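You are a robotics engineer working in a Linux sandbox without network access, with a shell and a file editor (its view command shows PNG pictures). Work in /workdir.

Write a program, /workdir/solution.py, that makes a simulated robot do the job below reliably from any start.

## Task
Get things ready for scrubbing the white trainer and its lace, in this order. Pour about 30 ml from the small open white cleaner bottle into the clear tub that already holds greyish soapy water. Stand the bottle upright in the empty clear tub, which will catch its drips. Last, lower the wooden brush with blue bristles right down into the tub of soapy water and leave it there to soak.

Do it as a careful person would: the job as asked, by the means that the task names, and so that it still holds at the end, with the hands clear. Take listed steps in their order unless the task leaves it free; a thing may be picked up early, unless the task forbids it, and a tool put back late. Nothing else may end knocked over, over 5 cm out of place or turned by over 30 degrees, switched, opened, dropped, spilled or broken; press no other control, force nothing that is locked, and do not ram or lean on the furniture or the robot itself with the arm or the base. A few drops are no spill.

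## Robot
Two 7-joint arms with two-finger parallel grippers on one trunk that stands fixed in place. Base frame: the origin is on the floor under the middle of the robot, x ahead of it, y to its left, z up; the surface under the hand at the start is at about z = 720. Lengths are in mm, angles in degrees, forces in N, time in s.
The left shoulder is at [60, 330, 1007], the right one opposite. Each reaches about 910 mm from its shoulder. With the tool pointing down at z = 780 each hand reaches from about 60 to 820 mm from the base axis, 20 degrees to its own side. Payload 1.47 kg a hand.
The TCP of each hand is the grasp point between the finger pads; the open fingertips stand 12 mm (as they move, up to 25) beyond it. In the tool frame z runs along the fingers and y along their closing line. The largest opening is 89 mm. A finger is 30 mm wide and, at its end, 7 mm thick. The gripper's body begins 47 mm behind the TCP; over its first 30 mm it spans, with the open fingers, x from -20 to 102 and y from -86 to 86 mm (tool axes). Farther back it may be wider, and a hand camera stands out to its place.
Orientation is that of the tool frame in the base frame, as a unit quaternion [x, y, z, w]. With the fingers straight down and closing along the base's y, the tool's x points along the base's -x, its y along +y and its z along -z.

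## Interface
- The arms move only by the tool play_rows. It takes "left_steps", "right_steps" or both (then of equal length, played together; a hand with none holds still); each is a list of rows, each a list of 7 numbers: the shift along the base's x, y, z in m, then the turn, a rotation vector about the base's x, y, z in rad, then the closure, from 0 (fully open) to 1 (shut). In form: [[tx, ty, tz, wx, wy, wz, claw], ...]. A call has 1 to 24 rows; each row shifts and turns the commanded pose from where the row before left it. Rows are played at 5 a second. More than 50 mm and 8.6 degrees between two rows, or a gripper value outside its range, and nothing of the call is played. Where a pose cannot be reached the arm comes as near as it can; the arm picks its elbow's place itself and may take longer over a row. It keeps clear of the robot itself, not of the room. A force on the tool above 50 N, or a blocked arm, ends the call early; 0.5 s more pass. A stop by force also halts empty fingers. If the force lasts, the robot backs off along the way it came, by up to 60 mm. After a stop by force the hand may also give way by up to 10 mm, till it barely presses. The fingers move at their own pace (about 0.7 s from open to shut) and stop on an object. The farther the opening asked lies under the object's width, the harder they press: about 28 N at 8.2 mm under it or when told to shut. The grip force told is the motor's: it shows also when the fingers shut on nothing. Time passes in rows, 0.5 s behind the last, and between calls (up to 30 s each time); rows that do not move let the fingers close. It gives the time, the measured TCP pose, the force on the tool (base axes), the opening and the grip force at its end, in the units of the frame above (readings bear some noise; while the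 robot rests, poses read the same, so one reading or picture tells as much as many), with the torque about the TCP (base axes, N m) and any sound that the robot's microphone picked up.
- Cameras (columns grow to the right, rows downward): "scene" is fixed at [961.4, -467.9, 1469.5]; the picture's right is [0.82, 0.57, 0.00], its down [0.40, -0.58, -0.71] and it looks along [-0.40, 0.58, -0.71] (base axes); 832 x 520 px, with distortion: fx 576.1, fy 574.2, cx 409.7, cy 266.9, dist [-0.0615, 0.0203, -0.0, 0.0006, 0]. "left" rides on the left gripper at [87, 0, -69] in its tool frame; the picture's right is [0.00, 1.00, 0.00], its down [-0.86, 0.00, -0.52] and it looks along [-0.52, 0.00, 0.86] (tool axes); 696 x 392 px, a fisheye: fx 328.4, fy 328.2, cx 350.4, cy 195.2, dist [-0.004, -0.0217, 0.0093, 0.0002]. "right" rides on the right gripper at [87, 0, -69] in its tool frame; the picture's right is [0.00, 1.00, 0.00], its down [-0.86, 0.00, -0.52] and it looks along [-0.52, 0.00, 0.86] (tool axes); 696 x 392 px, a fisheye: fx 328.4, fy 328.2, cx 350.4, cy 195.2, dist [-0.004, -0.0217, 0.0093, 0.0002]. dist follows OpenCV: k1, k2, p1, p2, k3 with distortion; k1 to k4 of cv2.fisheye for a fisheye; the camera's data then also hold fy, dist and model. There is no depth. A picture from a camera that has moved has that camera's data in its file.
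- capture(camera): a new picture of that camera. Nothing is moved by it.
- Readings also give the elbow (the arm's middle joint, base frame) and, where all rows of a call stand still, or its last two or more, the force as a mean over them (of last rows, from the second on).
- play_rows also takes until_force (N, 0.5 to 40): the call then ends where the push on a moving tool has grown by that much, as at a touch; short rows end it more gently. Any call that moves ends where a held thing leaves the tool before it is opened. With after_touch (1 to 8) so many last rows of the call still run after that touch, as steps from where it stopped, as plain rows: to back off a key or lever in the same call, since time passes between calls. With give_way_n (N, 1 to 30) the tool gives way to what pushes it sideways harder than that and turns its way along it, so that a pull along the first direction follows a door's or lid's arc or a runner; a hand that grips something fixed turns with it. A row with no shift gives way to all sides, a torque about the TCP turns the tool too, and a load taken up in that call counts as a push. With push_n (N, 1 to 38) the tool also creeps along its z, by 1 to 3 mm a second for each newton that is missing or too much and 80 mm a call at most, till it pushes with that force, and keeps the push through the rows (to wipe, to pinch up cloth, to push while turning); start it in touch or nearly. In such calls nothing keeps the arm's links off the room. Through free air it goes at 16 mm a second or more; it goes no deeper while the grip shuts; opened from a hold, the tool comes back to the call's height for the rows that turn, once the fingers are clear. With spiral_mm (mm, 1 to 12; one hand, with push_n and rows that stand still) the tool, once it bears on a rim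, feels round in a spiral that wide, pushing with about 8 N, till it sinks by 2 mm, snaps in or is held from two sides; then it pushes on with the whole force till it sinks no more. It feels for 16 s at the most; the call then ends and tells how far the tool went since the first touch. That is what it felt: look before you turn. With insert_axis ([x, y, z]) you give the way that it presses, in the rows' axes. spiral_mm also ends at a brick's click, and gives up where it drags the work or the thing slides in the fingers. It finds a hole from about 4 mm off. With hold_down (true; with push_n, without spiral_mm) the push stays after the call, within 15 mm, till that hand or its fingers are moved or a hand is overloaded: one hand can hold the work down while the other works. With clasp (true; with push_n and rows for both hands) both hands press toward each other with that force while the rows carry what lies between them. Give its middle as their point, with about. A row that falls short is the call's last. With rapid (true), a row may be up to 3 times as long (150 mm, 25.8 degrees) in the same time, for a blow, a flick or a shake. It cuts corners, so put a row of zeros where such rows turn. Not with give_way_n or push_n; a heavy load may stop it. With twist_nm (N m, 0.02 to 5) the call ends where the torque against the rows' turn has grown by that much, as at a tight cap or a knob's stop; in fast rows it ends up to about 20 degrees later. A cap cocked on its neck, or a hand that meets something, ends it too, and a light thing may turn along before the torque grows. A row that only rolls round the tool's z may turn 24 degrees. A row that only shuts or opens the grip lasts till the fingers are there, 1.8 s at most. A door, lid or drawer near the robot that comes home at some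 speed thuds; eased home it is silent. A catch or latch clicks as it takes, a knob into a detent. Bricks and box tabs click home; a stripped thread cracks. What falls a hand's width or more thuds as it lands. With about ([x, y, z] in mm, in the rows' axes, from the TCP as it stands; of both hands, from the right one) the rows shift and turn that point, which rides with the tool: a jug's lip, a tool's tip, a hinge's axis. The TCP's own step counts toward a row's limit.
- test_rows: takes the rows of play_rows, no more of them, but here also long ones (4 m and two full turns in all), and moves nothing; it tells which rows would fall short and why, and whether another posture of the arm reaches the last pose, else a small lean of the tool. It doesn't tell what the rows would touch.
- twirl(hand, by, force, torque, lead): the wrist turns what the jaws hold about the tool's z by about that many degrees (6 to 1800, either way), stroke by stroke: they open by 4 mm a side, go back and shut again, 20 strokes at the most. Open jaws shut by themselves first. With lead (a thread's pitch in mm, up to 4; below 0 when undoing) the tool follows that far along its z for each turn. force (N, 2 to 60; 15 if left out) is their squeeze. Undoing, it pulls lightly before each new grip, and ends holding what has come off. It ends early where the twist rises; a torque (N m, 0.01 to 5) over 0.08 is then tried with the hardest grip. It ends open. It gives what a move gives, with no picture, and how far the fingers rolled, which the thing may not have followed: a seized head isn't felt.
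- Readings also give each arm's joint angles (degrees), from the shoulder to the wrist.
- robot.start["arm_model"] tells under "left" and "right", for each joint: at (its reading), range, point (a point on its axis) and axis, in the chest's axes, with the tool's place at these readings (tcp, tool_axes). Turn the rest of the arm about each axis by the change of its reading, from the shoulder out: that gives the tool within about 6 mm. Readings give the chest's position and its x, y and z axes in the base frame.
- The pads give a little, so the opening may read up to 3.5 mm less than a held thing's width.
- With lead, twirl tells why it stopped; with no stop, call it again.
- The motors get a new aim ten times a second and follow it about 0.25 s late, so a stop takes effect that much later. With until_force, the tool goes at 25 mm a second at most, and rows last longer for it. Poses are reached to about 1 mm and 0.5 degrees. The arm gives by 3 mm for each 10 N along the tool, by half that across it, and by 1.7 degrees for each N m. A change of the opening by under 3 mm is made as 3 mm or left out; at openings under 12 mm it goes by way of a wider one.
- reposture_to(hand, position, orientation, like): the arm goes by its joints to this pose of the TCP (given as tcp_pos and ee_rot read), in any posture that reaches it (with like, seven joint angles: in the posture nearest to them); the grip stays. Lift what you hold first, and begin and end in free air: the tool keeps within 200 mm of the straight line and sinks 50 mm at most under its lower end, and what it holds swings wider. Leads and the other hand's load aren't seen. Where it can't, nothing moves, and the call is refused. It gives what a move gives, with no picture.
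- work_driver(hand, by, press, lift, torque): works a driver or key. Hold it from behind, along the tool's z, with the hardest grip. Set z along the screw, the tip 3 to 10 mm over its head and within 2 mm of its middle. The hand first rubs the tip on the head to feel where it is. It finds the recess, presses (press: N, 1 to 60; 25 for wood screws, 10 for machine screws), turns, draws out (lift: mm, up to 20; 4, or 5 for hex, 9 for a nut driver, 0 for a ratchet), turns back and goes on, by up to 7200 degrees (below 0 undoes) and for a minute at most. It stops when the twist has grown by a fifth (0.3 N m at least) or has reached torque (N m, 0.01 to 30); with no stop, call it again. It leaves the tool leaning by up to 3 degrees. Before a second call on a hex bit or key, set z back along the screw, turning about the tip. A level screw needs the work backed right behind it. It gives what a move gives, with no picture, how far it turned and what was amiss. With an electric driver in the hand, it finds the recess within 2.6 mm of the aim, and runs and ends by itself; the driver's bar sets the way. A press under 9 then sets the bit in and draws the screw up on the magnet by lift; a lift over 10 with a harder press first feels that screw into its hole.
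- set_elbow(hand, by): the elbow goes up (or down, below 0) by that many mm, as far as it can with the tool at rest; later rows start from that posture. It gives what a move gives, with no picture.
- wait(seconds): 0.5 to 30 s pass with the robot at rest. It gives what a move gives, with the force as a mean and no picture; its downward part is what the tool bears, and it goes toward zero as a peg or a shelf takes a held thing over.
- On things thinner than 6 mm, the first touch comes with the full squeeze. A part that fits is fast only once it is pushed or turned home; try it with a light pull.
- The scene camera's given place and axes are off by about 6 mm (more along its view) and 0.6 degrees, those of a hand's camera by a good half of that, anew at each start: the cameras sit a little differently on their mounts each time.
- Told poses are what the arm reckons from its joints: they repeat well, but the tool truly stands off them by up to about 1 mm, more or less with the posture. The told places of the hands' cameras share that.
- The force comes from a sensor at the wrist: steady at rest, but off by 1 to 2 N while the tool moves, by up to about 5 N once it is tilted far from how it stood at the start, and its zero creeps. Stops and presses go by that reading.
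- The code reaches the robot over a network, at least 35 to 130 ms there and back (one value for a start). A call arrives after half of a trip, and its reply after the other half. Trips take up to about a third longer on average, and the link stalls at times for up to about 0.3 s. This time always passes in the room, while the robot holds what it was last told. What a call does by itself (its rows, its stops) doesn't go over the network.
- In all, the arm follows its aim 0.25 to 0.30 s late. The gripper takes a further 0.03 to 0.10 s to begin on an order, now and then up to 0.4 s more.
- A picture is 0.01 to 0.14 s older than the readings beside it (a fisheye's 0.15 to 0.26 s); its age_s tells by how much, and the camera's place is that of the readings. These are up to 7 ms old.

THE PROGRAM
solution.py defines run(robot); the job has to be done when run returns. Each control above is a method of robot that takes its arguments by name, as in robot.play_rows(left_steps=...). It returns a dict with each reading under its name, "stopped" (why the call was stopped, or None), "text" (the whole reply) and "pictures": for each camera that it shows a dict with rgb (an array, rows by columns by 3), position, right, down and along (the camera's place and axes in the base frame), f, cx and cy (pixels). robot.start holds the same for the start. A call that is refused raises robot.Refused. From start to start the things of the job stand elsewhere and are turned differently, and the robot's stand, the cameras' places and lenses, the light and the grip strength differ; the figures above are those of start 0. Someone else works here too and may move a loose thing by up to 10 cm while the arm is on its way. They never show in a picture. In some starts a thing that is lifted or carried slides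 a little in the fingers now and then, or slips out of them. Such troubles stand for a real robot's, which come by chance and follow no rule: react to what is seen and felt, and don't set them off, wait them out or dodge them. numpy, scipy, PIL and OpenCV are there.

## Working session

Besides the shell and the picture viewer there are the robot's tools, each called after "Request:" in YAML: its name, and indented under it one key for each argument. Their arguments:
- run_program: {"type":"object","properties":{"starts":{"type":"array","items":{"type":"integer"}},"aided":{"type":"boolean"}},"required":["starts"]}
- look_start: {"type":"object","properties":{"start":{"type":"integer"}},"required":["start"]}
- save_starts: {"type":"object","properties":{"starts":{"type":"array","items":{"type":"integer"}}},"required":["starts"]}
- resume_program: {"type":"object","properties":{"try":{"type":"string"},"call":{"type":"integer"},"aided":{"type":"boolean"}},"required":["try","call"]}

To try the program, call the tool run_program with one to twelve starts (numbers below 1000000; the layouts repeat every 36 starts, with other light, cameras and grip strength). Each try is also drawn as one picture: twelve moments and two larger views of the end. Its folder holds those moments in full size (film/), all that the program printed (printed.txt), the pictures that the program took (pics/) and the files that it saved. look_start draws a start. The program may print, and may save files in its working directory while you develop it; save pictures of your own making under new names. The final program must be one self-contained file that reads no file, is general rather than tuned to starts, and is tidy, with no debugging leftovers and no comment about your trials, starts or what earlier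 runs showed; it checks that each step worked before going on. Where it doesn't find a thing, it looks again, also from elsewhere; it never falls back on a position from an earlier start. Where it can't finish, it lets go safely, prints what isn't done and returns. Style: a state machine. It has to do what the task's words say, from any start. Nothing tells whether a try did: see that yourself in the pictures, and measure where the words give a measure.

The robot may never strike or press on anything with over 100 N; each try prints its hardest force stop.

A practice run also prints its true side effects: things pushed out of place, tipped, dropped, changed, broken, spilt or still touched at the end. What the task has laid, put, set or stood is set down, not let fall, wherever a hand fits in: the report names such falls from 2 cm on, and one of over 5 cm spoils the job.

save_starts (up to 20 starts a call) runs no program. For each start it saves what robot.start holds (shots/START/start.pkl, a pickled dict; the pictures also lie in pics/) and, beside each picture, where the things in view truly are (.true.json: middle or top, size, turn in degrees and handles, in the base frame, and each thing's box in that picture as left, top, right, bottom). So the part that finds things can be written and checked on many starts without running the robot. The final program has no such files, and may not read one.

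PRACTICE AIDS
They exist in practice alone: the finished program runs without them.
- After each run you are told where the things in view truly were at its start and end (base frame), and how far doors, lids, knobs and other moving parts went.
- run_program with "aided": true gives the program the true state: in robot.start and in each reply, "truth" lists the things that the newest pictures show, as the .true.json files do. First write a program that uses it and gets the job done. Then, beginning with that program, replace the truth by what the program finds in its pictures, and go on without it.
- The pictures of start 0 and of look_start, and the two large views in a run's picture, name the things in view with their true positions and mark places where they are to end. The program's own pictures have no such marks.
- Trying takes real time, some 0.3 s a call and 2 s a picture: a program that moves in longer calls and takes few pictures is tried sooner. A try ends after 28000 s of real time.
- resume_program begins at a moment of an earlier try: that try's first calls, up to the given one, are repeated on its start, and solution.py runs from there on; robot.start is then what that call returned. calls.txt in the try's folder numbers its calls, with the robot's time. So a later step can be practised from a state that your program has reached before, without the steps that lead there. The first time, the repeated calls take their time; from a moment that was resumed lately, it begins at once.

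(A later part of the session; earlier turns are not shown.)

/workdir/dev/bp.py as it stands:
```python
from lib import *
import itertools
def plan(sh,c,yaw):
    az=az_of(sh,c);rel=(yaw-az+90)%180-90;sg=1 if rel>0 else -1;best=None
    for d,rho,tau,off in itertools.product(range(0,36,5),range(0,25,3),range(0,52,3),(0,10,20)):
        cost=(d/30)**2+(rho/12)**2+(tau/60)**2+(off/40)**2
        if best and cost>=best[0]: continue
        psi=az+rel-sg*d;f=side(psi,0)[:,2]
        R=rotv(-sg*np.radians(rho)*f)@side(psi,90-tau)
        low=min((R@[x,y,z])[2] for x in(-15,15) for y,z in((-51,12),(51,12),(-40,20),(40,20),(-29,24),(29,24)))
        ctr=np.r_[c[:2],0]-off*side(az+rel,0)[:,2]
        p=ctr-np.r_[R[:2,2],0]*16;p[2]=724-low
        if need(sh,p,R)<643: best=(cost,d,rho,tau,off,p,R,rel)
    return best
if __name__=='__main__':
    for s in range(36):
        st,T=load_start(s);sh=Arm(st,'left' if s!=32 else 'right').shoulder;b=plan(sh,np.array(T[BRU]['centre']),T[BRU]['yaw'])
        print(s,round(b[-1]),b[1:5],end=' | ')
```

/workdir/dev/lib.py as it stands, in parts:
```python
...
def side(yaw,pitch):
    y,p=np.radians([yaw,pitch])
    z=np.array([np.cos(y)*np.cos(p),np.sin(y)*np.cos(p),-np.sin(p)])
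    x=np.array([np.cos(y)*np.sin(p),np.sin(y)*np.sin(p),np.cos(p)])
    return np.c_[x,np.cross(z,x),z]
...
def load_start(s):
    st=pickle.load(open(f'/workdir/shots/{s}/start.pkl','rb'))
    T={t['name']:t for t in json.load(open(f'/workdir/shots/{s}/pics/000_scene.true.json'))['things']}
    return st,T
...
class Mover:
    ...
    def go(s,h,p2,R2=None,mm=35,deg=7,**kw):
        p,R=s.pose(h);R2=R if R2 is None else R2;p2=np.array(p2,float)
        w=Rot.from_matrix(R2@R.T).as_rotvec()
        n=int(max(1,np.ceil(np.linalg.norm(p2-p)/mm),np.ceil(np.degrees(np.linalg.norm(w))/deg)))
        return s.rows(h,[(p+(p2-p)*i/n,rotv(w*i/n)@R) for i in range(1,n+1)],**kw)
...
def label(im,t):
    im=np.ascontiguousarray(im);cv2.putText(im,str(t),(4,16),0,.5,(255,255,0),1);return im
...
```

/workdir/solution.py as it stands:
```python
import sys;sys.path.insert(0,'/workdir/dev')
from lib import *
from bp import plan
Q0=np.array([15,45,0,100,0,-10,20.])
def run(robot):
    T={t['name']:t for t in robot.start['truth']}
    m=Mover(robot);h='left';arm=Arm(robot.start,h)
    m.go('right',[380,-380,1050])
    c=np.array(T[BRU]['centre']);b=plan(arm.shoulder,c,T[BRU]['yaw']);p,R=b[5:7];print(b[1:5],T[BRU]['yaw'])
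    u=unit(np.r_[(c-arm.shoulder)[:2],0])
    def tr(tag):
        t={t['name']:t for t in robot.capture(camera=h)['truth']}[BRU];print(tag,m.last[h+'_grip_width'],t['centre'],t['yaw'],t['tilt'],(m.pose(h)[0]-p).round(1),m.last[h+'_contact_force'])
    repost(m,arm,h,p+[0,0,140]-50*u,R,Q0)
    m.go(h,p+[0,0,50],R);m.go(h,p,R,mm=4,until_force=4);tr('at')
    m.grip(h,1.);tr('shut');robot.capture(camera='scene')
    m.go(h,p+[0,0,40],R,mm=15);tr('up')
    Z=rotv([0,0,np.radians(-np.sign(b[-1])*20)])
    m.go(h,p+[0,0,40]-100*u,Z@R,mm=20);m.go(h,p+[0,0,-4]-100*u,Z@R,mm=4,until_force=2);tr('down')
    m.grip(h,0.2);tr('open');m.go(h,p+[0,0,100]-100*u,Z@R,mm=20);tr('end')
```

View /workdir/view/a.png

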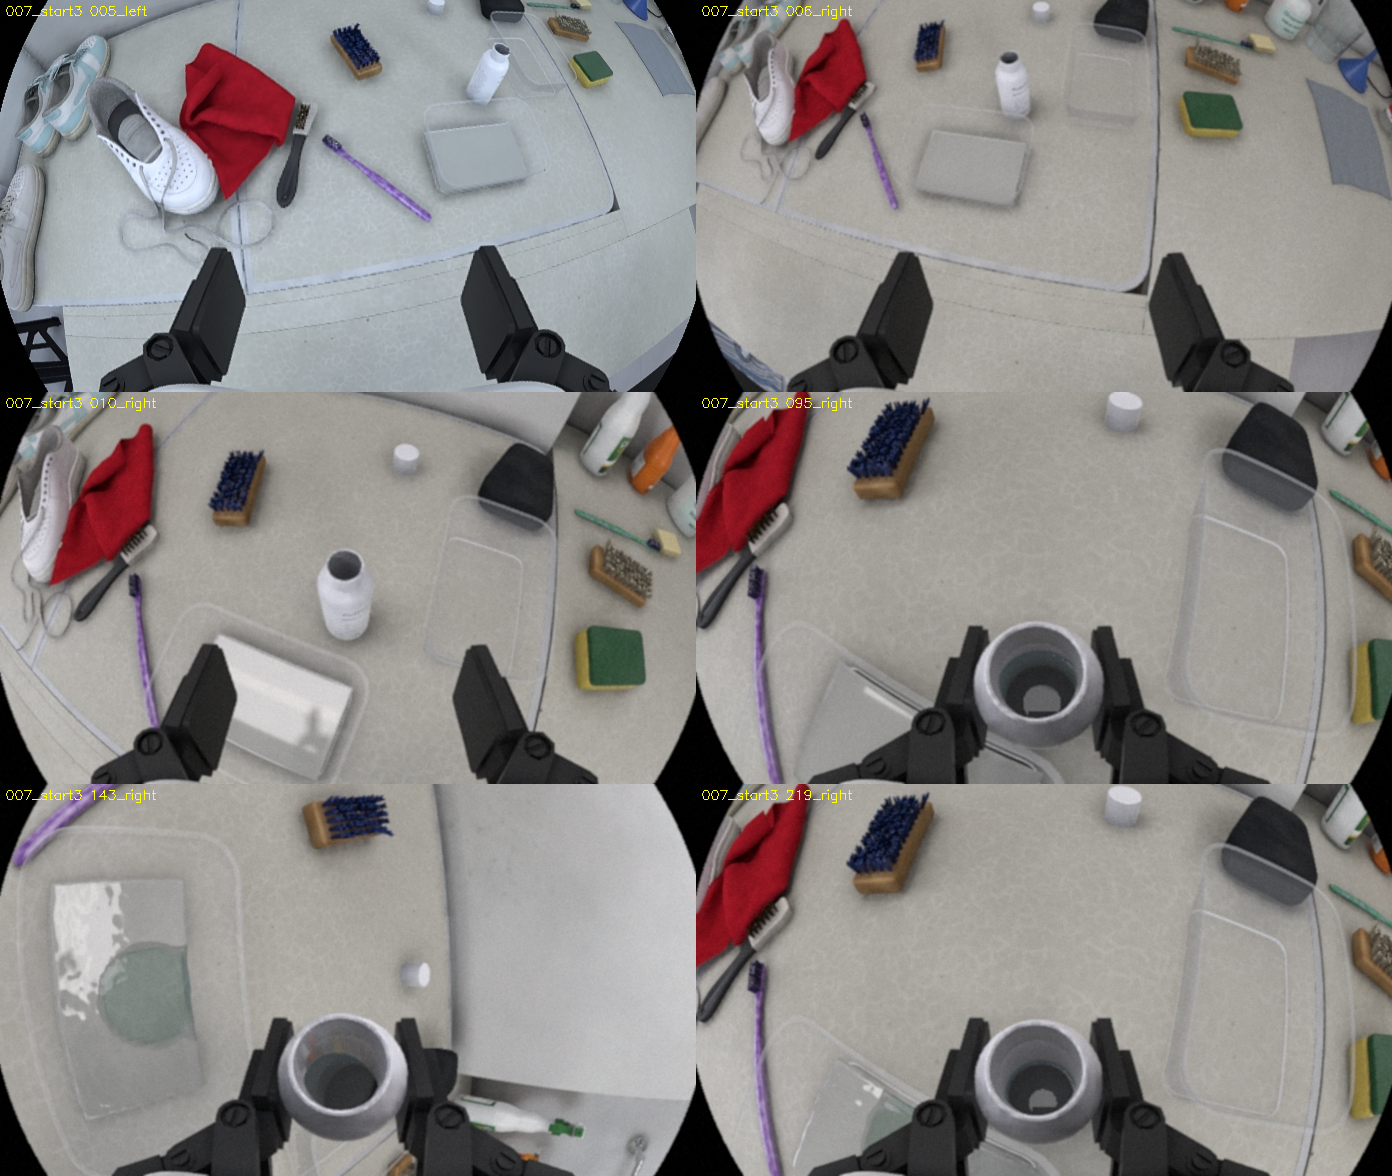

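```bash
mkdir -p /workdir/src && cd /workdir/src && cat > a_base.py <<'E'
"""Pour 30 ml of cleaner into the soapy tub, stand the bottle in the empty tub, put the brush in to soak.

Lengths are in mm and angles in degrees, in the robot's base frame.
"""
import itertools
from collections import Counter, namedtuple

import cv2
import numpy as np
from scipy import ndimage, optimize
from scipy.spatial.transform import Rotation

UP = np.array([0.0, 0.0, 1.0])
TABLE = 720.0

BOTTLE_HEIGHT = 114.0
BOTTLE_RADIUS = 20.0
MOUTH_RADIUS = 11.4
BOTTLE_GRIP_HEIGHT = 72.0
BRUSH_HALF = np.array([52.0, 22.0])
BRUSH_WOOD_HEIGHT = 16.0
BRUSH_HEIGHT = 34.0
TUB_HALF = np.array([81.0, 56.0])
TUB_FLOOR = TABLE + 4
TUB_RIM = TABLE + 62
WATER_HALF = np.array([67.0, 42.0])
WATER_LEVEL = TABLE + 16

DOSE_ML = 30.0
FULL_OPENING = 89.0
WRIST_REACH = 642.0

# A thing on the table: its middle (x, y) and the heading of its long side.
Place = namedtuple("Place", "xy yaw")


class Trouble(Exception):
    """A step did not work out."""


class Slipped(Trouble):
    """The held thing has left the fingers."""


# ---------------------------------------------------------------- geometry

def unit(vector):
    return np.asarray(vector, float) / np.linalg.norm(vector)


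def at_height(xy, z):
    return np.array([xy[0], xy[1], z], float)


def heading(yaw):
    return np.array([np.cos(np.radians(yaw)), np.sin(np.radians(yaw)), 0.0])


def bearing(vector):
    return np.degrees(np.arctan2(vector[1], vector[0]))


def turn(axis, angle):
    return Rotation.from_rotvec(np.radians(angle) * unit(axis)).as_matrix()


def fold(angle):
    """The angle between two lines, within -90 to 90."""
    return (angle + 90) % 180 - 90


def facing(yaw, pitch):
    """Tool orientation: fingers toward yaw, dipping by pitch, the camera on top."""
    z = np.cos(np.radians(pitch)) * heading(yaw) - np.sin(np.radians(pitch)) * UP
    y = heading(yaw - 90)
    return np.column_stack([np.cross(y, z), y, z])


def to_local(place, points):
    """Coordinates of points along and across a placed thing."""
    return (np.asarray(points)[..., :2] - place.xy) @ turn(UP, place.yaw)[:2, :2]


def to_base(place, local, z):
    xy = place.xy + np.asarray(local, float) @ turn(UP, place.yaw)[:2, :2].T
    return np.concatenate([xy, np.broadcast_to(z, xy.shape[:-1])[..., None]], axis=-1)


def outline_distance(place, half, points):
    """How far points lie outside (above 0) or inside a placed rectangle."""
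    over = np.abs(to_local(place, points)) - half
    return np.linalg.norm(np.maximum(over, 0), axis=-1) + np.minimum(over.max(axis=-1), 0)


def tub_clearance(tub, points):
    """Least distance of points from a tub's walls."""
    return np.hypot(outline_distance(tub, TUB_HALF - 2, points), np.maximum(points[:, 2] - TUB_RIM, 0)).min()


def ring(centre, axis, radius, count=48):
    first = unit(np.cross(axis, [0.3, 0.5, 0.1]))
    angles = np.linspace(0, 2 * np.pi, count, endpoint=False)[:, None]
    return centre + radius * (np.cos(angles) * first + np.sin(angles) * np.cross(axis, first))


def fingertip_reach(opening):
    return 24 - 12 * max(0.0, (opening - 44) / 45) ** 2


def gripper_outline(opening):
    """Points on the gripper's edges, in the tool frame."""
    half, tip = opening / 2, fingertip_reach(opening)
    finger = [(15, half, tip), (15, half + 7, tip), (15, half + 13, tip - 35), (15, half + 32, tip - 61),
              (15, 58 + 0.32 * opening, -52)]
    body = [(25, 0, -47), (25, 50, -47), (37, 50, -77), (37, 0, -77)]
    edges = [np.linspace(a, b, 6) for part in (finger, body) for a, b in zip(part, part[1:])]
    points = [np.vstack(edges) * (sx, sy, 1) for sx in (-1, 1) for sy in (-1, 1)]
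    plug = list(itertools.product([-57], (-14, 14), (-80, -98, -115)))
    camera = list(itertools.product([104], (-22, 22), (-60, -98)))
    return np.vstack(points + [plug, camera])


# ---------------------------------------------------------------- arms

class Link:
    """The robot and its latest readings."""

    def __init__(self, robot):
        self.robot = robot
        self.readings = robot.start

    def call(self, control, **arguments):
        try:
            self.readings = getattr(self.robot, control)(**arguments)
        except self.robot.Refused as refusal:
            raise Trouble(f"{control} was refused: {refusal}") from refusal
        return self.readings["stopped"]


class Arm:
    """One arm: its kinematics and its moves."""

    ELBOW_UP = np.array([0.0, 30.0, 0.0, 90.0, 0.0, -10.0, 0.0])

    def __init__(self, link, name):
        self.link, self.name = link, name
        self.side = 1 if name == "left" else -1
        self.closure = 1 - self.opening / FULL_OPENING
        self.loaded = False
        start = link.robot.start
        model, chest, axes = start["arm_model"][name], start["chest position"], np.array(start["chest axes"])
        self.model_angles = np.array(model["at"])
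        self.ranges = np.array(model["range"])
        self.joint_points = np.array(model["point"]) @ axes + chest
        self.joint_axes = np.array([unit(axis) for axis in np.array(model["axis"]) @ axes])
        self.model_position = np.array(model["tcp"]) @ axes + chest
        self.model_rotation = Rotation.from_matrix((np.array(model["tool_axes"]) @ axes).T).as_matrix()
        self.shoulder = self.joint_points[1]

    def reading(self, key):
        return np.array(self.link.readings[f"{self.name}_{key}"], float)

    @property
    def position(self):
        return self.reading("tcp_pos")

    @property
    def rotation(self):
        return Rotation.from_quat(self.reading("ee_rot")).as_matrix()

    @property
    def opening(self):
        return float(self.reading("grip_width"))

    def yaw_to(self, xy):
        return bearing(xy[:2] - self.shoulder[:2])

    def distance_to(self, xy):
        return np.linalg.norm(xy[:2] - self.shoulder[:2])

    def reaches(self, position, rotation):
        """Whether the wrist of this pose lies within the stretched arm's length."""
        flange = position - 247 * rotation[:, 2] - self.shoulder
        along = flange @ rotation[:, 2]
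        return np.hypot(along, np.linalg.norm(flange - along * rotation[:, 2]) - 76) <= WRIST_REACH

    def forward(self, angles):
        """Tool position and rotation, and each joint's point and axis, at these joint angles."""
        turns = Rotation.from_rotvec(self.joint_axes * np.radians(angles - self.model_angles)[:, None]).as_matrix()
        rotation, shift, points, axes = np.eye(3), np.zeros(3), [], []
        for point, axis, joint_turn in zip(self.joint_points, self.joint_axes, turns):
            points.append(rotation @ point + shift)
            axes.append(rotation @ axis)
            shift = shift + rotation @ (point - joint_turn @ point)
            rotation = rotation @ joint_turn
        return rotation @ self.model_position + shift, rotation @ self.model_rotation, np.array(points), np.array(axes)

    def posture_for(self, position, rotation):
        """Joint angles for a pose, with the elbow up and the arm heading straight for it."""
        angles = self.ELBOW_UP.copy()
        angles[0] = self.yaw_to(position - 200 * rotation[:, 2])
        for _ in range(100):
            now_position, now_rotation, points, axes = self.forward(angles)
            error = np.r_[position - now_position, 200 * Rotation.from_matrix(rotation @ now_rotation.T).as_rotvec()]
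            if np.linalg.norm(error) < 0.2:
                break
            jacobian = np.vstack([np.cross(axes, now_position - points).T, 200 * axes.T])
            damping = (25 + 2 * np.linalg.norm(error)) * np.eye(6)
            step = jacobian.T @ np.linalg.solve(jacobian @ jacobian.T + damping, error)
            step *= min(1.0, 0.3 / np.abs(step).max())
            angles = np.clip(angles + np.degrees(step), self.ranges[:, 0] + 3, self.ranges[:, 1] - 3)
        return angles

    def swing_to(self, position, rotation):
        """Go to a pose high over the table by the joints, into a posture that is good to work from."""
        stopped = self.link.call("reposture_to", hand=self.name, position=np.asarray(position, float).tolist(),
                                 orientation=Rotation.from_matrix(rotation).as_quat().tolist(),
                                 like=self.posture_for(position, rotation).tolist())
        if stopped:
            raise Trouble(f"the {self.name} arm was stopped: {stopped}")

    def play(self, poses, touch=None):
        """Go through poses. With touch (N), stop where the hand meets something, and tell whether it did."""
        poses = [(self.position, self.rotation)] + list(poses)
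        rows = [[*((p - last_p) / 1000).tolist(), *Rotation.from_matrix(r @ last_r.T).as_rotvec().tolist(),
                 float(np.clip(self.closure, 0, 1))] for (last_p, last_r), (p, r) in zip(poses, poses[1:])]
        options = {"until_force": touch} if touch else {}
        for first in range(0, len(rows), 24):
            stopped = self.link.call("play_rows", **{f"{self.name}_steps": rows[first:first + 24]}, **options)
            if self.loaded and (self.opening < 15 or "left the tool" in (stopped or "")):
                self.loaded = False
                raise Slipped("the held thing left the fingers")
            if stopped and touch and "as was asked" in stopped:
                return True
            if stopped:
                raise Trouble(f"the {self.name} arm was stopped: {stopped}")
        return False

    def move(self, position, rotation=None, step=35.0, touch=None):
        """Go straight to a pose, by step mm a row."""
        start, start_rotation = self.position, self.rotation
        rotation = start_rotation if rotation is None else rotation
        spin = Rotation.from_matrix(rotation @ start_rotation.T).as_rotvec()
        count = int(np.ceil(max(1, np.linalg.norm(position - start) / step, np.degrees(np.linalg.norm(spin)) / 7)))
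        return self.play([(start + share * (position - start),
                           Rotation.from_rotvec(share * spin).as_matrix() @ start_rotation)
                          for share in np.arange(1, count + 1) / count], touch)

    def confirm(self, position, rotation, slack=6.0):
        """Make sure that the hand stands where it was sent."""
        twist = np.degrees(Rotation.from_matrix(rotation @ self.rotation.T).magnitude())
        if np.linalg.norm(position - self.position) > slack or twist > 5:
            raise Trouble(f"the {self.name} hand fell short of its aim")

    def rise_to(self, height, step=25.0):
        if self.position[2] < height - 1:
            self.move(at_height(self.position, height), step=step)

    def open_to(self, opening):
        self.loaded = False
        self.closure = 1 - opening / FULL_OPENING
        self.play([(self.position, self.rotation)] * 5)

    def shut_on(self, least, most):
        """Shut the fingers and make sure that they hold something of the right width."""
        self.open_to(0.0)
        if not least <= self.opening <= most:
            raise Trouble(f"the fingers shut to {self.opening:.0f} mm")
        self.loaded = True

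    def spheres(self):
        """Middles and radii of balls that cover the arm, to tell what it hides in a picture."""
        position, rotation, points, _ = self.forward(self.reading("joint angles"))
        flange = position - 247 * rotation[:, 2]
        chain = [at_height(self.shoulder, TABLE), self.shoulder, points[3], points[5], flange,
                 position - 100 * rotation[:, 2]]
        links = np.vstack([np.linspace(a, b, 9) for a, b in zip(chain, chain[1:])])
        gripper = self.position + gripper_outline(self.opening) @ self.rotation.T
        return [(point, 65.0) for point in links], [(point, 12.0) for point in gripper]
E
cat > b_view.py <<'E'


# ---------------------------------------------------------------- pictures

class View:
    """A picture with its camera's geometry and the part of it that the robot does not hide."""

    def __init__(self, picture, hidden_by=()):
        self.rgb = np.asarray(picture["rgb"], np.float32)
        self.origin = np.array(picture["position"], float)
        self.axes = np.array([picture["right"], picture["down"], picture["along"]], float)
        self.focal = np.array([picture["f"], picture.get("fy", picture["f"])])
        self.centre = np.array([picture["cx"], picture["cy"]])
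        self.distortion = np.array(picture.get("dist", np.zeros(5)), float)
        self.fisheye = picture.get("model") == "fisheye"
        self.free = self.free_mask(hidden_by)

    def project(self, points):
        """Pixel columns and rows of points; those behind the camera fall far outside the picture."""
        x, y, z = np.moveaxis((np.asarray(points, float) - self.origin) @ self.axes.T, -1, 0)
        k = self.distortion
        ahead = z > 0.3 * np.hypot(x, y)
        z = np.where(ahead, z, 1.0)
        if self.fisheye:
            radius = np.hypot(x, y) + 1e-9
            angle = np.arctan2(radius, z)
            gain = angle * np.polyval([k[3], k[2], k[1], k[0], 1], angle ** 2) / radius
            u, v = x * gain, y * gain
        else:
            x, y = x / z, y / z
            square = x * x + y * y
            gain = np.polyval([k[4], k[1], k[0], 1], square)
            u = x * gain + 2 * k[2] * x * y + k[3] * (square + 2 * x * x)
            v = y * gain + 2 * k[3] * x * y + k[2] * (square + 2 * y * y)
        return np.where(ahead[..., None], np.stack([u, v], axis=-1) * self.focal + self.centre, -1e4)

    def free_mask(self, spheres):
        free = np.ones(self.rgb.shape[:2], np.uint8)
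        if self.fisheye:
            rows, columns = np.indices(free.shape)
            free[np.hypot(columns - self.centre[0], rows - self.centre[1]) > 1.04 * self.focal[0]] = 0
        for middle, radius in spheres:
            distance = np.linalg.norm(middle - self.origin)
            column, row = self.project(middle)
            if distance > 2.5 * radius and max(abs(column), abs(row)) < 3000:
                cv2.circle(free, (int(column), int(row)), int(self.focal[0] * radius / distance) + 2, 0, -1)
        return free.astype(np.float32)

    def sample(self, image, points):
        """Values of an image of this view at points in space, 0 outside it."""
        pixels = self.project(points).astype(np.float32)
        grid = pixels.reshape(-1, pixels.shape[-2], 2)
        return cv2.remap(image, grid, None, cv2.INTER_LINEAR).reshape(pixels.shape[:-1] + image.shape[2:])


def table_grid(place, half, z, cell):
    """Points of a level grid round a place; the first index runs along it, the second across."""
    along, across = (np.arange(-int(h / cell), int(h / cell) + 1) * cell for h in np.broadcast_to(half, 2))
    return to_base(place, np.stack(np.meshgrid(along, across, indexing="ij"), axis=-1), z)
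E
cat > c_find.py <<'E'


def find_held_mouth(view, guess, axis):
    """Middle of the held bottle's mouth, from its bright rim; None if that is not seen."""
    grey = cv2.GaussianBlur(view.rgb.mean(axis=2), (0, 0), 0.7)
    rings = np.array([ring(np.zeros(3), axis, MOUTH_RADIUS + offset) for offset in (0, -1.1, 1.1)])

    def contrast(middles):
        rim, inner, outer = np.moveaxis(view.sample(grey, middles[..., None, None, :] + rings), -2, 0)
        return ((rim - 0.7 * inner - 0.3 * outer) / (rim + 10)).mean(axis=-1)

    across = unit(np.cross(axis, np.cross(view.axes[0], axis)))
    steps = np.array(list(itertools.product(np.arange(-6, 6.1, 0.75), np.arange(-15, 15.1, 0.75), range(-12, 9, 4))))
    middles = guess + steps @ np.array([across, np.cross(axis, across), axis])
    best = middles[contrast(middles).argmax()]
    fit = optimize.minimize(lambda middle: -contrast(middle), best, method="Nelder-Mead",
                            options={"initial_simplex": best + 0.6 * np.eye(4, 3), "xatol": 0.05, "fatol": 1e-3})
    return fit.x if -fit.fun > 0.08 else None


def measure_cleaner(view, tub):
    """Area (mm2) of the green patch that the cleaner makes in the soapy water."""
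    cell = 0.5
    points = table_grid(tub, WATER_HALF + 4, WATER_LEVEL, cell)
    colour = cv2.GaussianBlur(view.sample(view.rgb, points), (0, 0), 2.0) + 2
    seen = view.sample(view.free, points) > 0.99
    if seen.mean() < 0.4:
        return 0.0
    green = np.log(colour[..., 1] / colour[..., 0])
    labels, count = ndimage.label(seen & (green - np.median(green[seen]) > 0.03))
    if not count:
        return 0.0
    patch = ndimage.binary_fill_holes(labels == np.bincount(labels.ravel())[1:].argmax() + 1)
    return patch.sum() * cell ** 2
E
cat > d_job.py <<'E'


# ---------------------------------------------------------------- grips

BrushGrip = namedtuple("BrushGrip", "position rotation lean offset opening")
TUB_LEAN = 21


def plan_bottle_grip(arm, bottle, base, tubs):
    """Pose of a side grip on the standing bottle that is within reach and clear of the tubs, or None."""
    outline = gripper_outline(72)
    best_cost, best = np.inf, None
    for swing, pitch, short in itertools.product(range(-45, 46, 15), (35, 32, 30), range(0, 19, 3)):
        yaw = arm.yaw_to(bottle) + swing
        rotation = facing(yaw, pitch)
        position = at_height(bottle, base + BOTTLE_GRIP_HEIGHT) - short * heading(yaw)
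        clearance = min(tub_clearance(tub, position + outline @ rotation.T) for tub in tubs)
        cost = abs(swing) / 30 + (35 - pitch) / 5 + (short / 6) ** 2 + max(0, 10 - clearance) ** 2 / 10
        if cost < best_cost and arm.reaches(position, rotation):
            best_cost, best = cost, (position, rotation)
    return best


def plan_brush_grip(arm, brush, tubs):
    """A grip across the lying brush, or None.

    A far brush is reached by leaning the hand along it; one that lies crosswise also needs the fingers to come
    down askew, so that it turns into line as they shut. Grips that lean little enough to enter the tub come first.
    """
    yaw = arm.yaw_to(brush.xy)
    crosswise = fold(brush.yaw - yaw)
    sign = np.sign(crosswise)

    def cost(skew, roll, lean, offset):
        return (skew / 30) ** 2 + (roll / 9) ** 2 + (lean / 40) ** 2 + (offset / 15) ** 2 + 2.5 * (lean > TUB_LEAN)

    choices = itertools.product(range(0, 36, 5), range(0, 13, 3), range(0, 52, 3), (0, 10, 20))
    for skew, roll, lean, offset in sorted(choices, key=lambda choice: cost(*choice)):
        grip_yaw = yaw + crosswise - sign * skew
        rotation = turn(heading(grip_yaw), -sign * roll) @ facing(grip_yaw, 90 - lean)
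        opening = min(FULL_OPENING, 72.0 + skew)
        position = at_height(brush.xy, TABLE + 32) - offset * heading(yaw + crosswise) - 16 * rotation[:, 2] * (1, 1, 0)
        if not arm.reaches(position, rotation):
            continue
        outline = np.vstack([gripper_outline(width) for width in (44, opening)]) @ rotation.T
        position[2] = TABLE + 6 - outline[:, 2].min()
        if arm.reaches(position, rotation) and min(tub_clearance(tub, position + outline) for tub in tubs) > 5:
            return BrushGrip(position, rotation, lean, offset, opening)
    return None


class HeldBottle:
    """The bottle in an arm's fingers. Rolling the tool about its own axis tilts it."""

    def __init__(self, arm, mouth):
        self.arm = arm
        self.axis = arm.rotation.T @ UP
        self.mouth = arm.rotation.T @ (mouth - arm.position)
        self.pitch = np.degrees(np.arcsin(-self.axis[2]))

    def outline(self):
        return np.vstack([ring(self.mouth - depth * self.axis, self.axis, radius, 12)
                          for depth, radius in ((0, 12), (26, BOTTLE_RADIUS), (BOTTLE_HEIGHT, BOTTLE_RADIUS))])

    def spheres(self):
        return [(self.arm.position + self.arm.rotation @ (self.mouth - depth * self.axis), BOTTLE_RADIUS + 3)
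                for depth in range(15, 115, 15)]

    def follow(self, view):
        """Take up any slide in the fingers from the hand's picture."""
        position, rotation = self.arm.position, self.arm.rotation
        mouth = find_held_mouth(view, position + rotation @ self.mouth, rotation @ self.axis)
        if mouth is not None:
            self.mouth = rotation.T @ (mouth - position)
        return mouth is not None

    def standing_pose(self, xy, base):
        """Pose that holds the bottle upright with its foot at a place."""
        rotation = facing(self.arm.yaw_to(xy), self.pitch)
        return at_height(xy, base + BOTTLE_HEIGHT) - rotation @ self.mouth, rotation

    def pouring_pose(self, xy, tilt):
        """Pose that tilts the bottle with its lip over a place, hand and bottle just clear of the tub's rim."""
        dip = np.sin(np.radians(self.pitch)) ** 2
        roll = np.degrees(np.arccos(np.clip((np.cos(np.radians(tilt)) - dip) / (1 - dip), -1, 1)))
        rotation = facing(self.arm.yaw_to(xy), self.pitch) @ turn(UP, self.arm.side * roll)
        axis = rotation @ self.axis
        lip = rotation @ self.mouth - MOUTH_RADIUS * (UP - axis[2] * axis)
        lowest = (np.vstack([self.outline(), gripper_outline(40)]) @ rotation[2]).min()
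        return at_height(xy - lip[:2], TUB_RIM + 16 - lowest), rotation


# ---------------------------------------------------------------- the job

class Job:
    """The state machine. Each state is a method that returns the next state, or None at the end."""

    STEPS = ("pouring the cleaner", "standing the bottle in the empty tub", "putting the brush in the soapy water")
    TRAVEL_HEIGHT = TABLE + 240

    def __init__(self, robot):
        self.link = Link(robot)
        self.arms = [Arm(self.link, name) for name in ("left", "right")]
        self.arm = self.arms[0]
        self.bottle = self.brush = self.wet_tub = self.dry_tub = None
        self.held_bottle = self.brush_grip = None
        self.poured = 0.0
        self.steps_done = 0

    def run(self):
        visits = Counter()
        state = self.survey
        while state:
            visits[state.__name__] += 1
            if visits[state.__name__] > 6 and state != self.give_up:
                state = self.give_up
            try:
                state = state()
            except Trouble as trouble:
                print(f"{state.__name__}: {trouble}")
                state = None if state == self.give_up else self.recover

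    # ---- looking

    def look(self, *cameras):
        """New views of the named cameras, with the robot at rest."""
        self.link.call("wait", seconds=0.5)
        return [self.view(camera) for camera in cameras]

    def view(self, camera):
        spheres = self.held_bottle.spheres() if self.held_bottle else []
        for arm in self.arms:
            links, gripper = arm.spheres()
            spheres += gripper if arm.name == camera else links + gripper
        return View(self.link.robot.capture(camera=camera)["pictures"][camera], spheres)

    def look_over(self, xy, height, pitch=None):
        """Views of a place from the working hand, brought to stand short of it, and from the scene camera."""
        arm = self.arm
        yaw = arm.yaw_to(xy)
        pitch = self.held_bottle.pitch if self.held_bottle else pitch
        rotation = facing(yaw, pitch)
        position = at_height(xy, height) - 70 * heading(yaw)
        while not arm.reaches(position + 20 * heading(yaw), rotation):
            position -= 10 * heading(yaw)
        if arm.loaded:
            arm.move(position, rotation)
        else:
            arm.swing_to(position, rotation)
        return self.look(arm.name, "scene")

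    def choose_arm(self, *places):
        """Take the arm that is nearest to the farthest of the places, and park the other."""
        self.arm = min(self.arms, key=lambda arm: max(arm.distance_to(xy) - spare for xy, spare in places))
        for arm in self.arms:
            if arm is not self.arm:
                self.park(arm)

    def park(self, arm):
        position = np.array([470.0, arm.side * 400.0, 1040.0])
        if np.linalg.norm(arm.position - position) > 10:
            arm.rise_to(self.TRAVEL_HEIGHT)
            arm.swing_to(position, facing(-arm.side * 10, 45))

    # ---- states

    def survey(self):
        """Find the four things from both hands and the scene camera."""
        views = []
        for reach, pitch in ((540, 48), (640, 26)):
            for arm in self.arms:
                arm.swing_to(np.array([reach, arm.side * 190.0 - 30, 980.0]), facing(-arm.side * 18, pitch))
            views += self.look("left", "right")
        for arm in self.arms:
            self.park(arm)
        views += self.look("left", "right", "scene")
        self.find_all(views)
        return self.next_step()

    def next_step(self):
        return (self.take_bottle, self.take_bottle, self.take_brush, self.finish)[self.steps_done]

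    def take_bottle(self):
        """Grip the bottle from the side and lift it."""
        self.choose_arm((self.bottle, 50), (self.wet_tub.xy, 0), (self.dry_tub.xy, 0))
        arm, tubs = self.arm, (self.wet_tub, self.dry_tub)
        arm.open_to(72)
        self.bottle = self.find_bottle(self.look_over(self.bottle, self.TRAVEL_HEIGHT, 32))
        for _ in range(4):
            aim = self.bottle
            grip = plan_bottle_grip(arm, aim, TABLE, tubs)
            if grip is None:
                raise Trouble("the bottle is out of reach")
            position, rotation = grip
            arm.rise_to(position[2] + 85)
            arm.move(position + 85 * UP, rotation)
            self.bottle = self.find_bottle(self.look(arm.name, "scene"))
            if np.linalg.norm(self.bottle - aim) > 12:
                continue
            aim = self.bottle
            position, rotation = plan_bottle_grip(arm, aim, TABLE, tubs) or grip
            arm.move(position + 70 * UP, rotation)
            if arm.move(position, rotation, step=5, touch=6):
                raise Trouble("the hand met something beside the bottle")
            arm.confirm(position, rotation, 10)
            self.bottle = self.find_bottle(self.look(arm.name, "scene"))
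            if np.linalg.norm(self.bottle - aim) < 10:
                break
        else:
            raise Trouble("the bottle does not stay put")
        arm.shut_on(34, 44)
        self.held_bottle = HeldBottle(arm, at_height(self.bottle, TABLE + BOTTLE_HEIGHT))
        if not self.held_bottle.follow(self.look(arm.name)[0]):
            raise Trouble("what is held is not the open bottle")
        arm.rise_to(position[2] + 100, step=15)
        return self.stand_bottle if self.steps_done else self.pour

    def check_tub(self, tub, wet):
        """Where a tub is now, seen from over it with the load in the hand."""
        for _ in range(3):
            views = self.look_over(tub.xy, TABLE + 210)
            if self.held_bottle:
                self.held_bottle.follow(views[0])
            last, tub = tub, self.find_tub(views, tub, wet)
            if np.linalg.norm(tub.xy - last.xy) < 15:
                return tub
        raise Trouble("the tub does not stay put")

    def tilt_bottle(self, start, end, rate):
        """Go from one tilt to another by rate degrees a row, with the lip over the soapy tub."""
        tilts = np.linspace(start, end, int(np.ceil(abs(end - start) / rate)) + 1)[1:]
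        poses = [self.held_bottle.pouring_pose(self.wet_tub.xy, tilt) for tilt in tilts]
        self.arm.play(poses)
        self.arm.confirm(*poses[-1])

    def settled_dose(self):
        """Let the flow die away, then tell how much cleaner is in the tub."""
        self.link.call("wait", seconds=2.5)
        view = self.view(self.arm.name)
        self.held_bottle.follow(view)
        return measure_cleaner(view, self.wet_tub) * 0.013

    def pour(self):
        """Tilt the bottle step by step till it runs, then as much farther as the rest of the dose needs."""
        self.wet_tub = self.check_tub(self.wet_tub, True)
        self.arm.move(*self.held_bottle.pouring_pose(self.wet_tub.xy, 0))
        tilt, aim = 0.0, 50.0
        while self.poured < DOSE_ML - 3 and aim <= 108:
            self.tilt_bottle(tilt, aim, 4 if tilt == 0 else 1)
            tilt, self.poured = aim, self.settled_dose()
            aim += 2.5 if self.poured < 2 else max(1.0, (DOSE_ML - self.poured) / 2.35)
        self.tilt_bottle(tilt, 0, 4)
        self.steps_done = 1
        return self.stand_bottle

    def stand_bottle(self):
        """Set the bottle down in the middle of the empty tub and let go."""
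        arm = self.arm
        self.dry_tub = self.check_tub(self.dry_tub, False)
        arm.move(*self.held_bottle.standing_pose(self.dry_tub.xy, TUB_RIM + 25))
        views = self.look(arm.name, "scene")
        self.held_bottle.follow(views[0])
        if np.linalg.norm(self.find_tub(views, self.dry_tub, False).xy - self.dry_tub.xy) > 12:
            return self.stand_bottle
        position, rotation = self.held_bottle.standing_pose(self.dry_tub.xy, TUB_FLOOR)
        arm.confirm(position + (TUB_RIM + 25 - TUB_FLOOR) * UP, rotation, 15)
        touched = arm.move(position + 14 * UP, rotation, step=5, touch=4) or \
            arm.move(position - 12 * UP, rotation, step=2, touch=2)
        if not touched or arm.position[2] > position[2] + 12:
            arm.rise_to(TABLE + 190)
            return self.stand_bottle
        arm.open_to(58)
        self.held_bottle = None
        arm.rise_to(arm.position[2] + 90, step=10)
        self.bottle = self.dry_tub.xy
        self.bottle = self.find_bottle(self.look(arm.name, "scene"))
        if outline_distance(self.dry_tub, WATER_HALF, self.bottle) > -10:
            raise Trouble("the bottle does not stand in the empty tub")
        arm.rise_to(self.TRAVEL_HEIGHT)
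        self.steps_done = 2
        return self.take_brush

    def take_brush(self):
        """Grip the brush across its back and lift it."""
        self.choose_arm((self.brush.xy, 0), (self.wet_tub.xy, 0))
        arm, tubs = self.arm, (self.wet_tub, self.dry_tub)
        self.brush = self.find_brush(self.look_over(self.brush.xy, self.TRAVEL_HEIGHT, 45))
        for _ in range(4):
            aim = self.brush
            grip = plan_brush_grip(arm, aim, tubs)
            if grip is None:
                raise Trouble("the brush is out of reach")
            arm.open_to(grip.opening)
            hover = grip.position + 75 * UP
            while not arm.reaches(hover, grip.rotation):
                hover -= 4 * heading(arm.yaw_to(aim.xy))
            arm.move(hover, grip.rotation)
            self.brush = self.find_brush(self.look(arm.name, "scene"))
            if np.linalg.norm(self.brush.xy - aim.xy) > 12 or abs(fold(self.brush.yaw - aim.yaw)) > 10:
                continue
            aim = self.brush
            grip = plan_brush_grip(arm, aim, tubs) or grip
            arm.open_to(grip.opening)
            arm.move(grip.position + 45 * UP, grip.rotation, step=15)
            if arm.move(grip.position, grip.rotation, step=4, touch=6) and arm.position[2] > grip.position[2] + 6:
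                raise Trouble("the hand met something beside the brush")
            arm.confirm(grip.position, grip.rotation, 10)
            self.brush = self.find_brush(self.look(arm.name, "scene"))
            if np.linalg.norm(self.brush.xy - aim.xy) < 10:
                break
            arm.rise_to(hover[2])
        else:
            raise Trouble("the brush does not stay put")
        arm.shut_on(30, 50)
        self.brush_grip = grip
        arm.move(arm.position + 40 * UP - 6 * heading(arm.yaw_to(aim.xy)), step=10)
        return self.soak_brush if grip.lean <= TUB_LEAN else self.fetch_brush

    def brush_pose(self, place, base):
        """Pose that holds the gripped brush level at a place."""
        grip = self.brush_grip
        rotation = facing(place.yaw, 90 - grip.lean)
        position = at_height(place.xy, base + grip.position[2] - TABLE)
        return position - grip.offset * heading(place.yaw) - 16 * rotation[:, 2] * (1, 1, 0), rotation

    def fetch_brush(self):
        """Lay a far brush down nearer and in line with the arm, where it can be gripped more steeply."""
        arm = self.arm
        yaw = arm.yaw_to(self.brush.xy)
        spot = Place(self.brush.xy - max(0, arm.distance_to(self.brush.xy) - 775) * heading(yaw)[:2], yaw)
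        position, rotation = self.brush_pose(spot, TABLE)
        arm.move(position + 35 * UP, rotation, step=15)
        arm.move(position - 10 * UP, rotation, step=3, touch=2)
        self.brush = spot
        arm.open_to(70)
        arm.rise_to(self.TRAVEL_HEIGHT)
        return self.take_brush

    def soak_brush(self):
        """Lower the brush to the floor of the soapy tub and let go."""
        arm = self.arm
        arm.move(at_height(arm.position, TABLE + 150) - 30 * heading(arm.yaw_to(arm.position)))
        yaw = arm.yaw_to(self.wet_tub.xy)
        place = Place(self.wet_tub.xy, yaw + fold(self.wet_tub.yaw - yaw))
        arm.move(*self.brush_pose(place, TUB_RIM + 90))
        tub = self.find_tub(self.look(arm.name, "scene"), self.wet_tub, True)
        self.wet_tub = tub
        place = Place(tub.xy, place.yaw + fold(tub.yaw - place.yaw))
        position, rotation = self.brush_pose(place, TUB_FLOOR)
        arm.move(*self.brush_pose(place, TUB_RIM + 20), step=15)
        arm.confirm(*self.brush_pose(place, TUB_RIM + 20))
        if np.linalg.norm(self.find_tub(self.look(arm.name, "scene"), tub, True).xy - tub.xy) > 12:
            return self.soak_brush
        touched = arm.move(position + 12 * UP, rotation, step=5, touch=4) or \
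            arm.move(position - 12 * UP, rotation, step=2, touch=2)
        if not touched or arm.position[2] > position[2] + 12:
            arm.rise_to(TABLE + 150)
            return self.soak_brush
        arm.open_to(arm.opening + 7)
        arm.rise_to(arm.position[2] + 100, step=10)
        self.brush = place
        self.brush = self.find_brush(self.look(arm.name, "scene"))
        if outline_distance(self.wet_tub, WATER_HALF, self.brush.xy) > -15:
            raise Trouble("the brush does not lie in the soapy tub")
        self.steps_done = 3
        return self.finish

    def finish(self):
        for arm in self.arms:
            self.park(arm)
        print(f"Done: about {self.poured:.0f} ml poured, the bottle stands in the empty tub, the brush soaks.")

    def recover(self):
        """Let go, rise and take the present step up again."""
        self.held_bottle = None
        self.arm.open_to(72)
        self.arm.rise_to(self.TRAVEL_HEIGHT, step=15)
        return self.next_step()

    def give_up(self):
        print("Not done:", "; ".join(self.STEPS[self.steps_done:]))


def run(robot):
    Job(robot).run()
E
cat > /workdir/dev/hooks.py <<'E'


# ======== development hooks (not part of the final program)
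import pickle, sys, traceback
BOT,WET,DRY,BRU='white cleaner bottle','right plastic tub','left plastic tub','blue scrubbing brush'
class Spy:
    def __init__(s,robot):
        s.r=robot;s.start=robot.start;s.Refused=robot.Refused;s.truth={};s.log=[];s.moves=[];s.last=robot.start;s.note(robot.start)
    def note(s,r):
        for t in r.get('truth') or []: s.truth[t['name']]=t
    def __getattr__(s,n):
        def f(**k):
            r=getattr(s.r,n)(**k);s.note(r)
            if n!='capture':
                s.last=r;s.moves.append((n,[x.name for x in traceback.extract_stack()[-6:-2]],{a:b for a,b in r.items() if a not in('pictures','truth','arm_model')}))
            return r
        return f
def tplace(t,off=0): return Place(np.array(t['centre'][:2]),t['yaw']+off)
class Dev(Job):
    def view(s,camera):
        spy=s.link.robot
        spheres=s.held_bottle.spheres() if s.held_bottle else []
        for arm in s.arms:
            l,g=arm.spheres();spheres+=g if arm.name==camera else l+g
        pic=spy.capture(camera=camera)['pictures'][camera];v=View(pic,spheres)
        hb=s.held_bottle
        spy.log.append(dict(cam=camera,stack=[x.name for x in traceback.extract_stack()[-6:-1]],pic={a:b for a,b in pic.items() if a!='rgb'},
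            png=cv2.imencode('.png',np.ascontiguousarray(pic['rgb'][...,::-1]),[16,1])[1],free=np.packbits(v.free>0),truth=dict(spy.truth),call=len(spy.moves)+len(spy.log)+1,
            read={a:b for a,b in spy.last.items() if a not in('pictures','truth','arm_model','text')},arm=s.arm.name,
            held=hb and (hb.mouth.copy(),hb.axis.copy()),belief=(s.bottle,s.brush and tuple(s.brush),s.wet_tub and tuple(s.wet_tub),s.dry_tub and tuple(s.dry_tub))))
        return v
    def settled_dose(s):
        d=Job.settled_dose(s);a=s.arm.rotation@s.held_bottle.axis
        s.doses.append((round(float(np.degrees(np.arccos(a[2]))),1),round(float(d),1)));return d
class Aided(Dev):
    def find_all(s,views):
        T=s.link.robot.truth;s.bottle=tplace(T[BOT]).xy;s.brush=tplace(T[BRU]);s.wet_tub=tplace(T[WET],90);s.dry_tub=tplace(T[DRY],90)
    def find_bottle(s,views): return tplace(s.link.robot.truth[BOT]).xy
    def find_brush(s,views): return tplace(s.link.robot.truth[BRU])
    def find_tub(s,views,tub,wet): return tplace(s.link.robot.truth[WET if wet else DRY],90)
def run(robot):
    spy=Spy(robot);j=JOB(spy);j.doses=[]
    try: j.run()
    finally:
        print(j.arm.name,[d for d in j.doses if d[1]>1],'t',spy.last['t'])
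        pickle.dump((spy.log,spy.moves,j.doses),open('log.pkl','wb'))
E
cat > /workdir/build.sh <<'E'
#!/bin/sh
# build.sh final | Aided | Dev | <file with extra hooks>
cd /workdir; cat src/a_base.py src/b_view.py src/c_find.py src/d_job.py > dev/prog.py
case $1 in
 final) cp dev/prog.py solution.py;;
 Aided|Dev) cat dev/prog.py dev/hooks.py > solution.py; echo "JOB=$1" >> solution.py;;
 *) cat dev/prog.py dev/hooks.py $1 > solution.py;;
esac
python -c "import ast;ast.parse(open('/workdir/solution.py').read())"
E
chmod +x /workdir/build.sh; cd /workdir; ./build.sh Aided; cd dev; cat > t_plan.py <<'E'
from prog import *
from lib import load_start,BOT,WET,DRY,BRU
import time
class R: pass
def tp(t,o=0): return Place(np.array(t['centre'][:2]),t['yaw']+o)
for s in range(36):
    st,T=load_start(s);r=R();r.start=st;j=Job(r)
    b,w,d,br=tp(T[BOT]).xy,tp(T[WET],90),tp(T[DRY],90),tp(T[BRU])
    arm=min(j.arms,key=lambda a:max(a.distance_to(b)-50,a.distance_to(w.xy),a.distance_to(d.xy)))
    t=time.time();g=plan_bottle_grip(arm,b,720,(w,d))
    a2=min(j.arms,key=lambda a:max(a.distance_to(br.xy),a.distance_to(w.xy)));k=plan_brush_grip(a2,br,(w,d))
    print(s,arm.name[0],int(arm.distance_to(b)),int(arm.distance_to(w.xy)),int(arm.distance_to(d.xy)),g and (round(np.linalg.norm(g[0][:2]-b)),round(np.degrees(np.arcsin(-g[1][2,2]))),round(bearing(g[1][:,2])-arm.yaw_to(b)),round(min(tub_clearance(x,g[0]+gripper_outline(72)@g[1].T) for x in(w,d)))),'|',a2.name[0],int(a2.distance_to(br.xy)),round(fold(br.yaw-a2.yaw_to(br.xy))),k and (k.lean,k.offset,k.opening-72,round(np.degrees(np.arcsin(k.rotation[2,1])))),round(time.time()-t,1))
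for reach,pitch in((540,48),(640,26)):
    for a in j.arms: print(a.posture_for(np.array([reach,a.side*190.-30,980]),facing(-a.side*18,pitch)).round())
for a in j.arms: print(a.posture_for(np.array([470,a.side*400.,1040]),facing(-a.side*10,45)).round())
E
python t_plan.py
```

```text
0 r 836 662 635 (0, 35, 0, 13) | l 814 87 (39, 0, 17.0, 6) 0.2
1 r 805 646 662 (0, 35, 0, 10) | l 834 -24 (33, 0, 5.0, 0) 0.1
2 l 883 610 759 (9, 32, 0, 124) | l 720 -60 (3, 0, 0.0, 0) 0.0
3 r 719 639 746 (0, 35, 0, 13) | l 816 33 (21, 10, 0.0, 9) 0.1
4 l 757 585 735 (0, 35, 0, 99) | l 684 78 (0, 0, 0.0, 0) 0.1
5 r 723 602 559 (0, 35, 0, 14) | l 772 -33 (15, 0, 5.0, 0) 0.1
6 r 788 656 614 (0, 35, 0, 11) | l 769 -67 (21, 0, 10.0, -3) 0.0
7 l 807 607 736 (0, 35, 0, 150) | l 750 14 (9, 0, 0.0, 0) 0.0
8 r 832 660 676 (0, 35, 0, 12) | l 764 65 (18, 0, 5.0, 3) 0.0
9 l 858 570 735 (0, 35, 0, 261) | l 746 21 (9, 0, 0.0, 0) 0.0
10 r 730 614 668 (0, 35, 0, 14) | l 744 14 (9, 0, 0.0, 0) 0.0
11 l 864 632 766 (0, 35, 0, 93) | l 710 -89 (0, 0, 0.0, 0) 0.0
12 l 884 650 793 (12, 35, 0, 101) | l 765 -55 (18, 0, 5.0, 0) 0.0
13 r 845 621 580 (0, 35, 0, 57) | l 796 44 (21, 0, 15.0, 3) 0.1
14 l 822 585 735 (0, 35, 0, 124) | l 711 -84 (0, 0, 0.0, 0) 0.1
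15 l 884 604 707 (12, 35, 0, 77) | l 768 -83 (21, 0, 15.0, -6) 0.1
16 r 753 635 662 (0, 35, 0, 7) | l 828 -61 (39, 0, 17.0, -3) 0.3
17 r 749 621 614 (0, 35, 0, 16) | l 659 -83 (0, 0, 0.0, 0) 0.1
18 l 881 610 763 (9, 35, 0, 159) | l 719 40 (3, 0, 0.0, 0) 0.0
19 l 876 610 766 (3, 32, 0, 143) | l 741 -29 (6, 0, 0.0, 0) 0.0
20 r 751 590 602 (0, 35, 0, 10) | l 764 13 (12, 0, 0.0, 0) 0.0
21 r 768 647 614 (0, 35, 0, 10) | l 750 29 (9, 0, 0.0, 0) 0.0
22 r 785 663 623 (0, 35, 0, 16) | l 798 -56 (21, 0, 17.0, -6) 0.1
23 l 854 610 792 (0, 35, 0, 81) | l 754 31 (12, 0, 0.0, 0) 0.0
24 r 825 650 629 (0, 35, 0, 11) | l 729 -44 (6, 0, 0.0, 0) 0.0
25 l 860 610 819 (0, 35, 0, 178) | l 770 -81 (21, 0, 15.0, -6) 0.1
26 l 820 679 839 (0, 35, 0, 103) | l 751 -64 (12, 0, 5.0, -3) 0.0
27 l 811 644 781 (0, 35, 0, 56) | l 751 90 (12, 0, 10.0, 6) 0.1
28 r 747 621 594 (0, 35, 0, 10) | l 775 -36 (18, 0, 0.0, 0) 0.1
29 r 760 604 602 (0, 35, 0, 16) | l 770 -30 (15, 0, 0.0, 0) 0.1
30 r 764 627 578 (0, 35, 0, 21) | l 729 67 (6, 0, 5.0, 0) 0.1
31 r 724 621 564 (0, 35, 0, 13) | l 753 52 (12, 0, 5.0, 0) 0.1
32 r 880 476 553 (9, 35, 0, 149) | r 723 -39 (3, 0, 0.0, 0) 0.1
33 l 857 653 835 (0, 35, 0, 75) | l 735 45 (6, 0, 0.0, 0) 0.1
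34 l 839 630 767 (0, 35, 0, 96) | l 713 -82 (0, 0, 0.0, 0) 0.1
35 r 808 664 662 (0, 35, 0, 9) | l 816 -89 (36, 0, 17.0, -9) 0.5
[ 10. -11.  10. 147.   3.   2.  -0.]
[ 23. -15.  -9. 150.  14.   3. -18.]
[ -2.  13.  19. 138.   1. -35.  -5.]
[-13.  12.  18. 140. -19. -36.   6.]
[ 16. -44. -31. 157. -10.  20. -18.]
[ 15. -44. -31. 157.  -8.  20. -19.]
```

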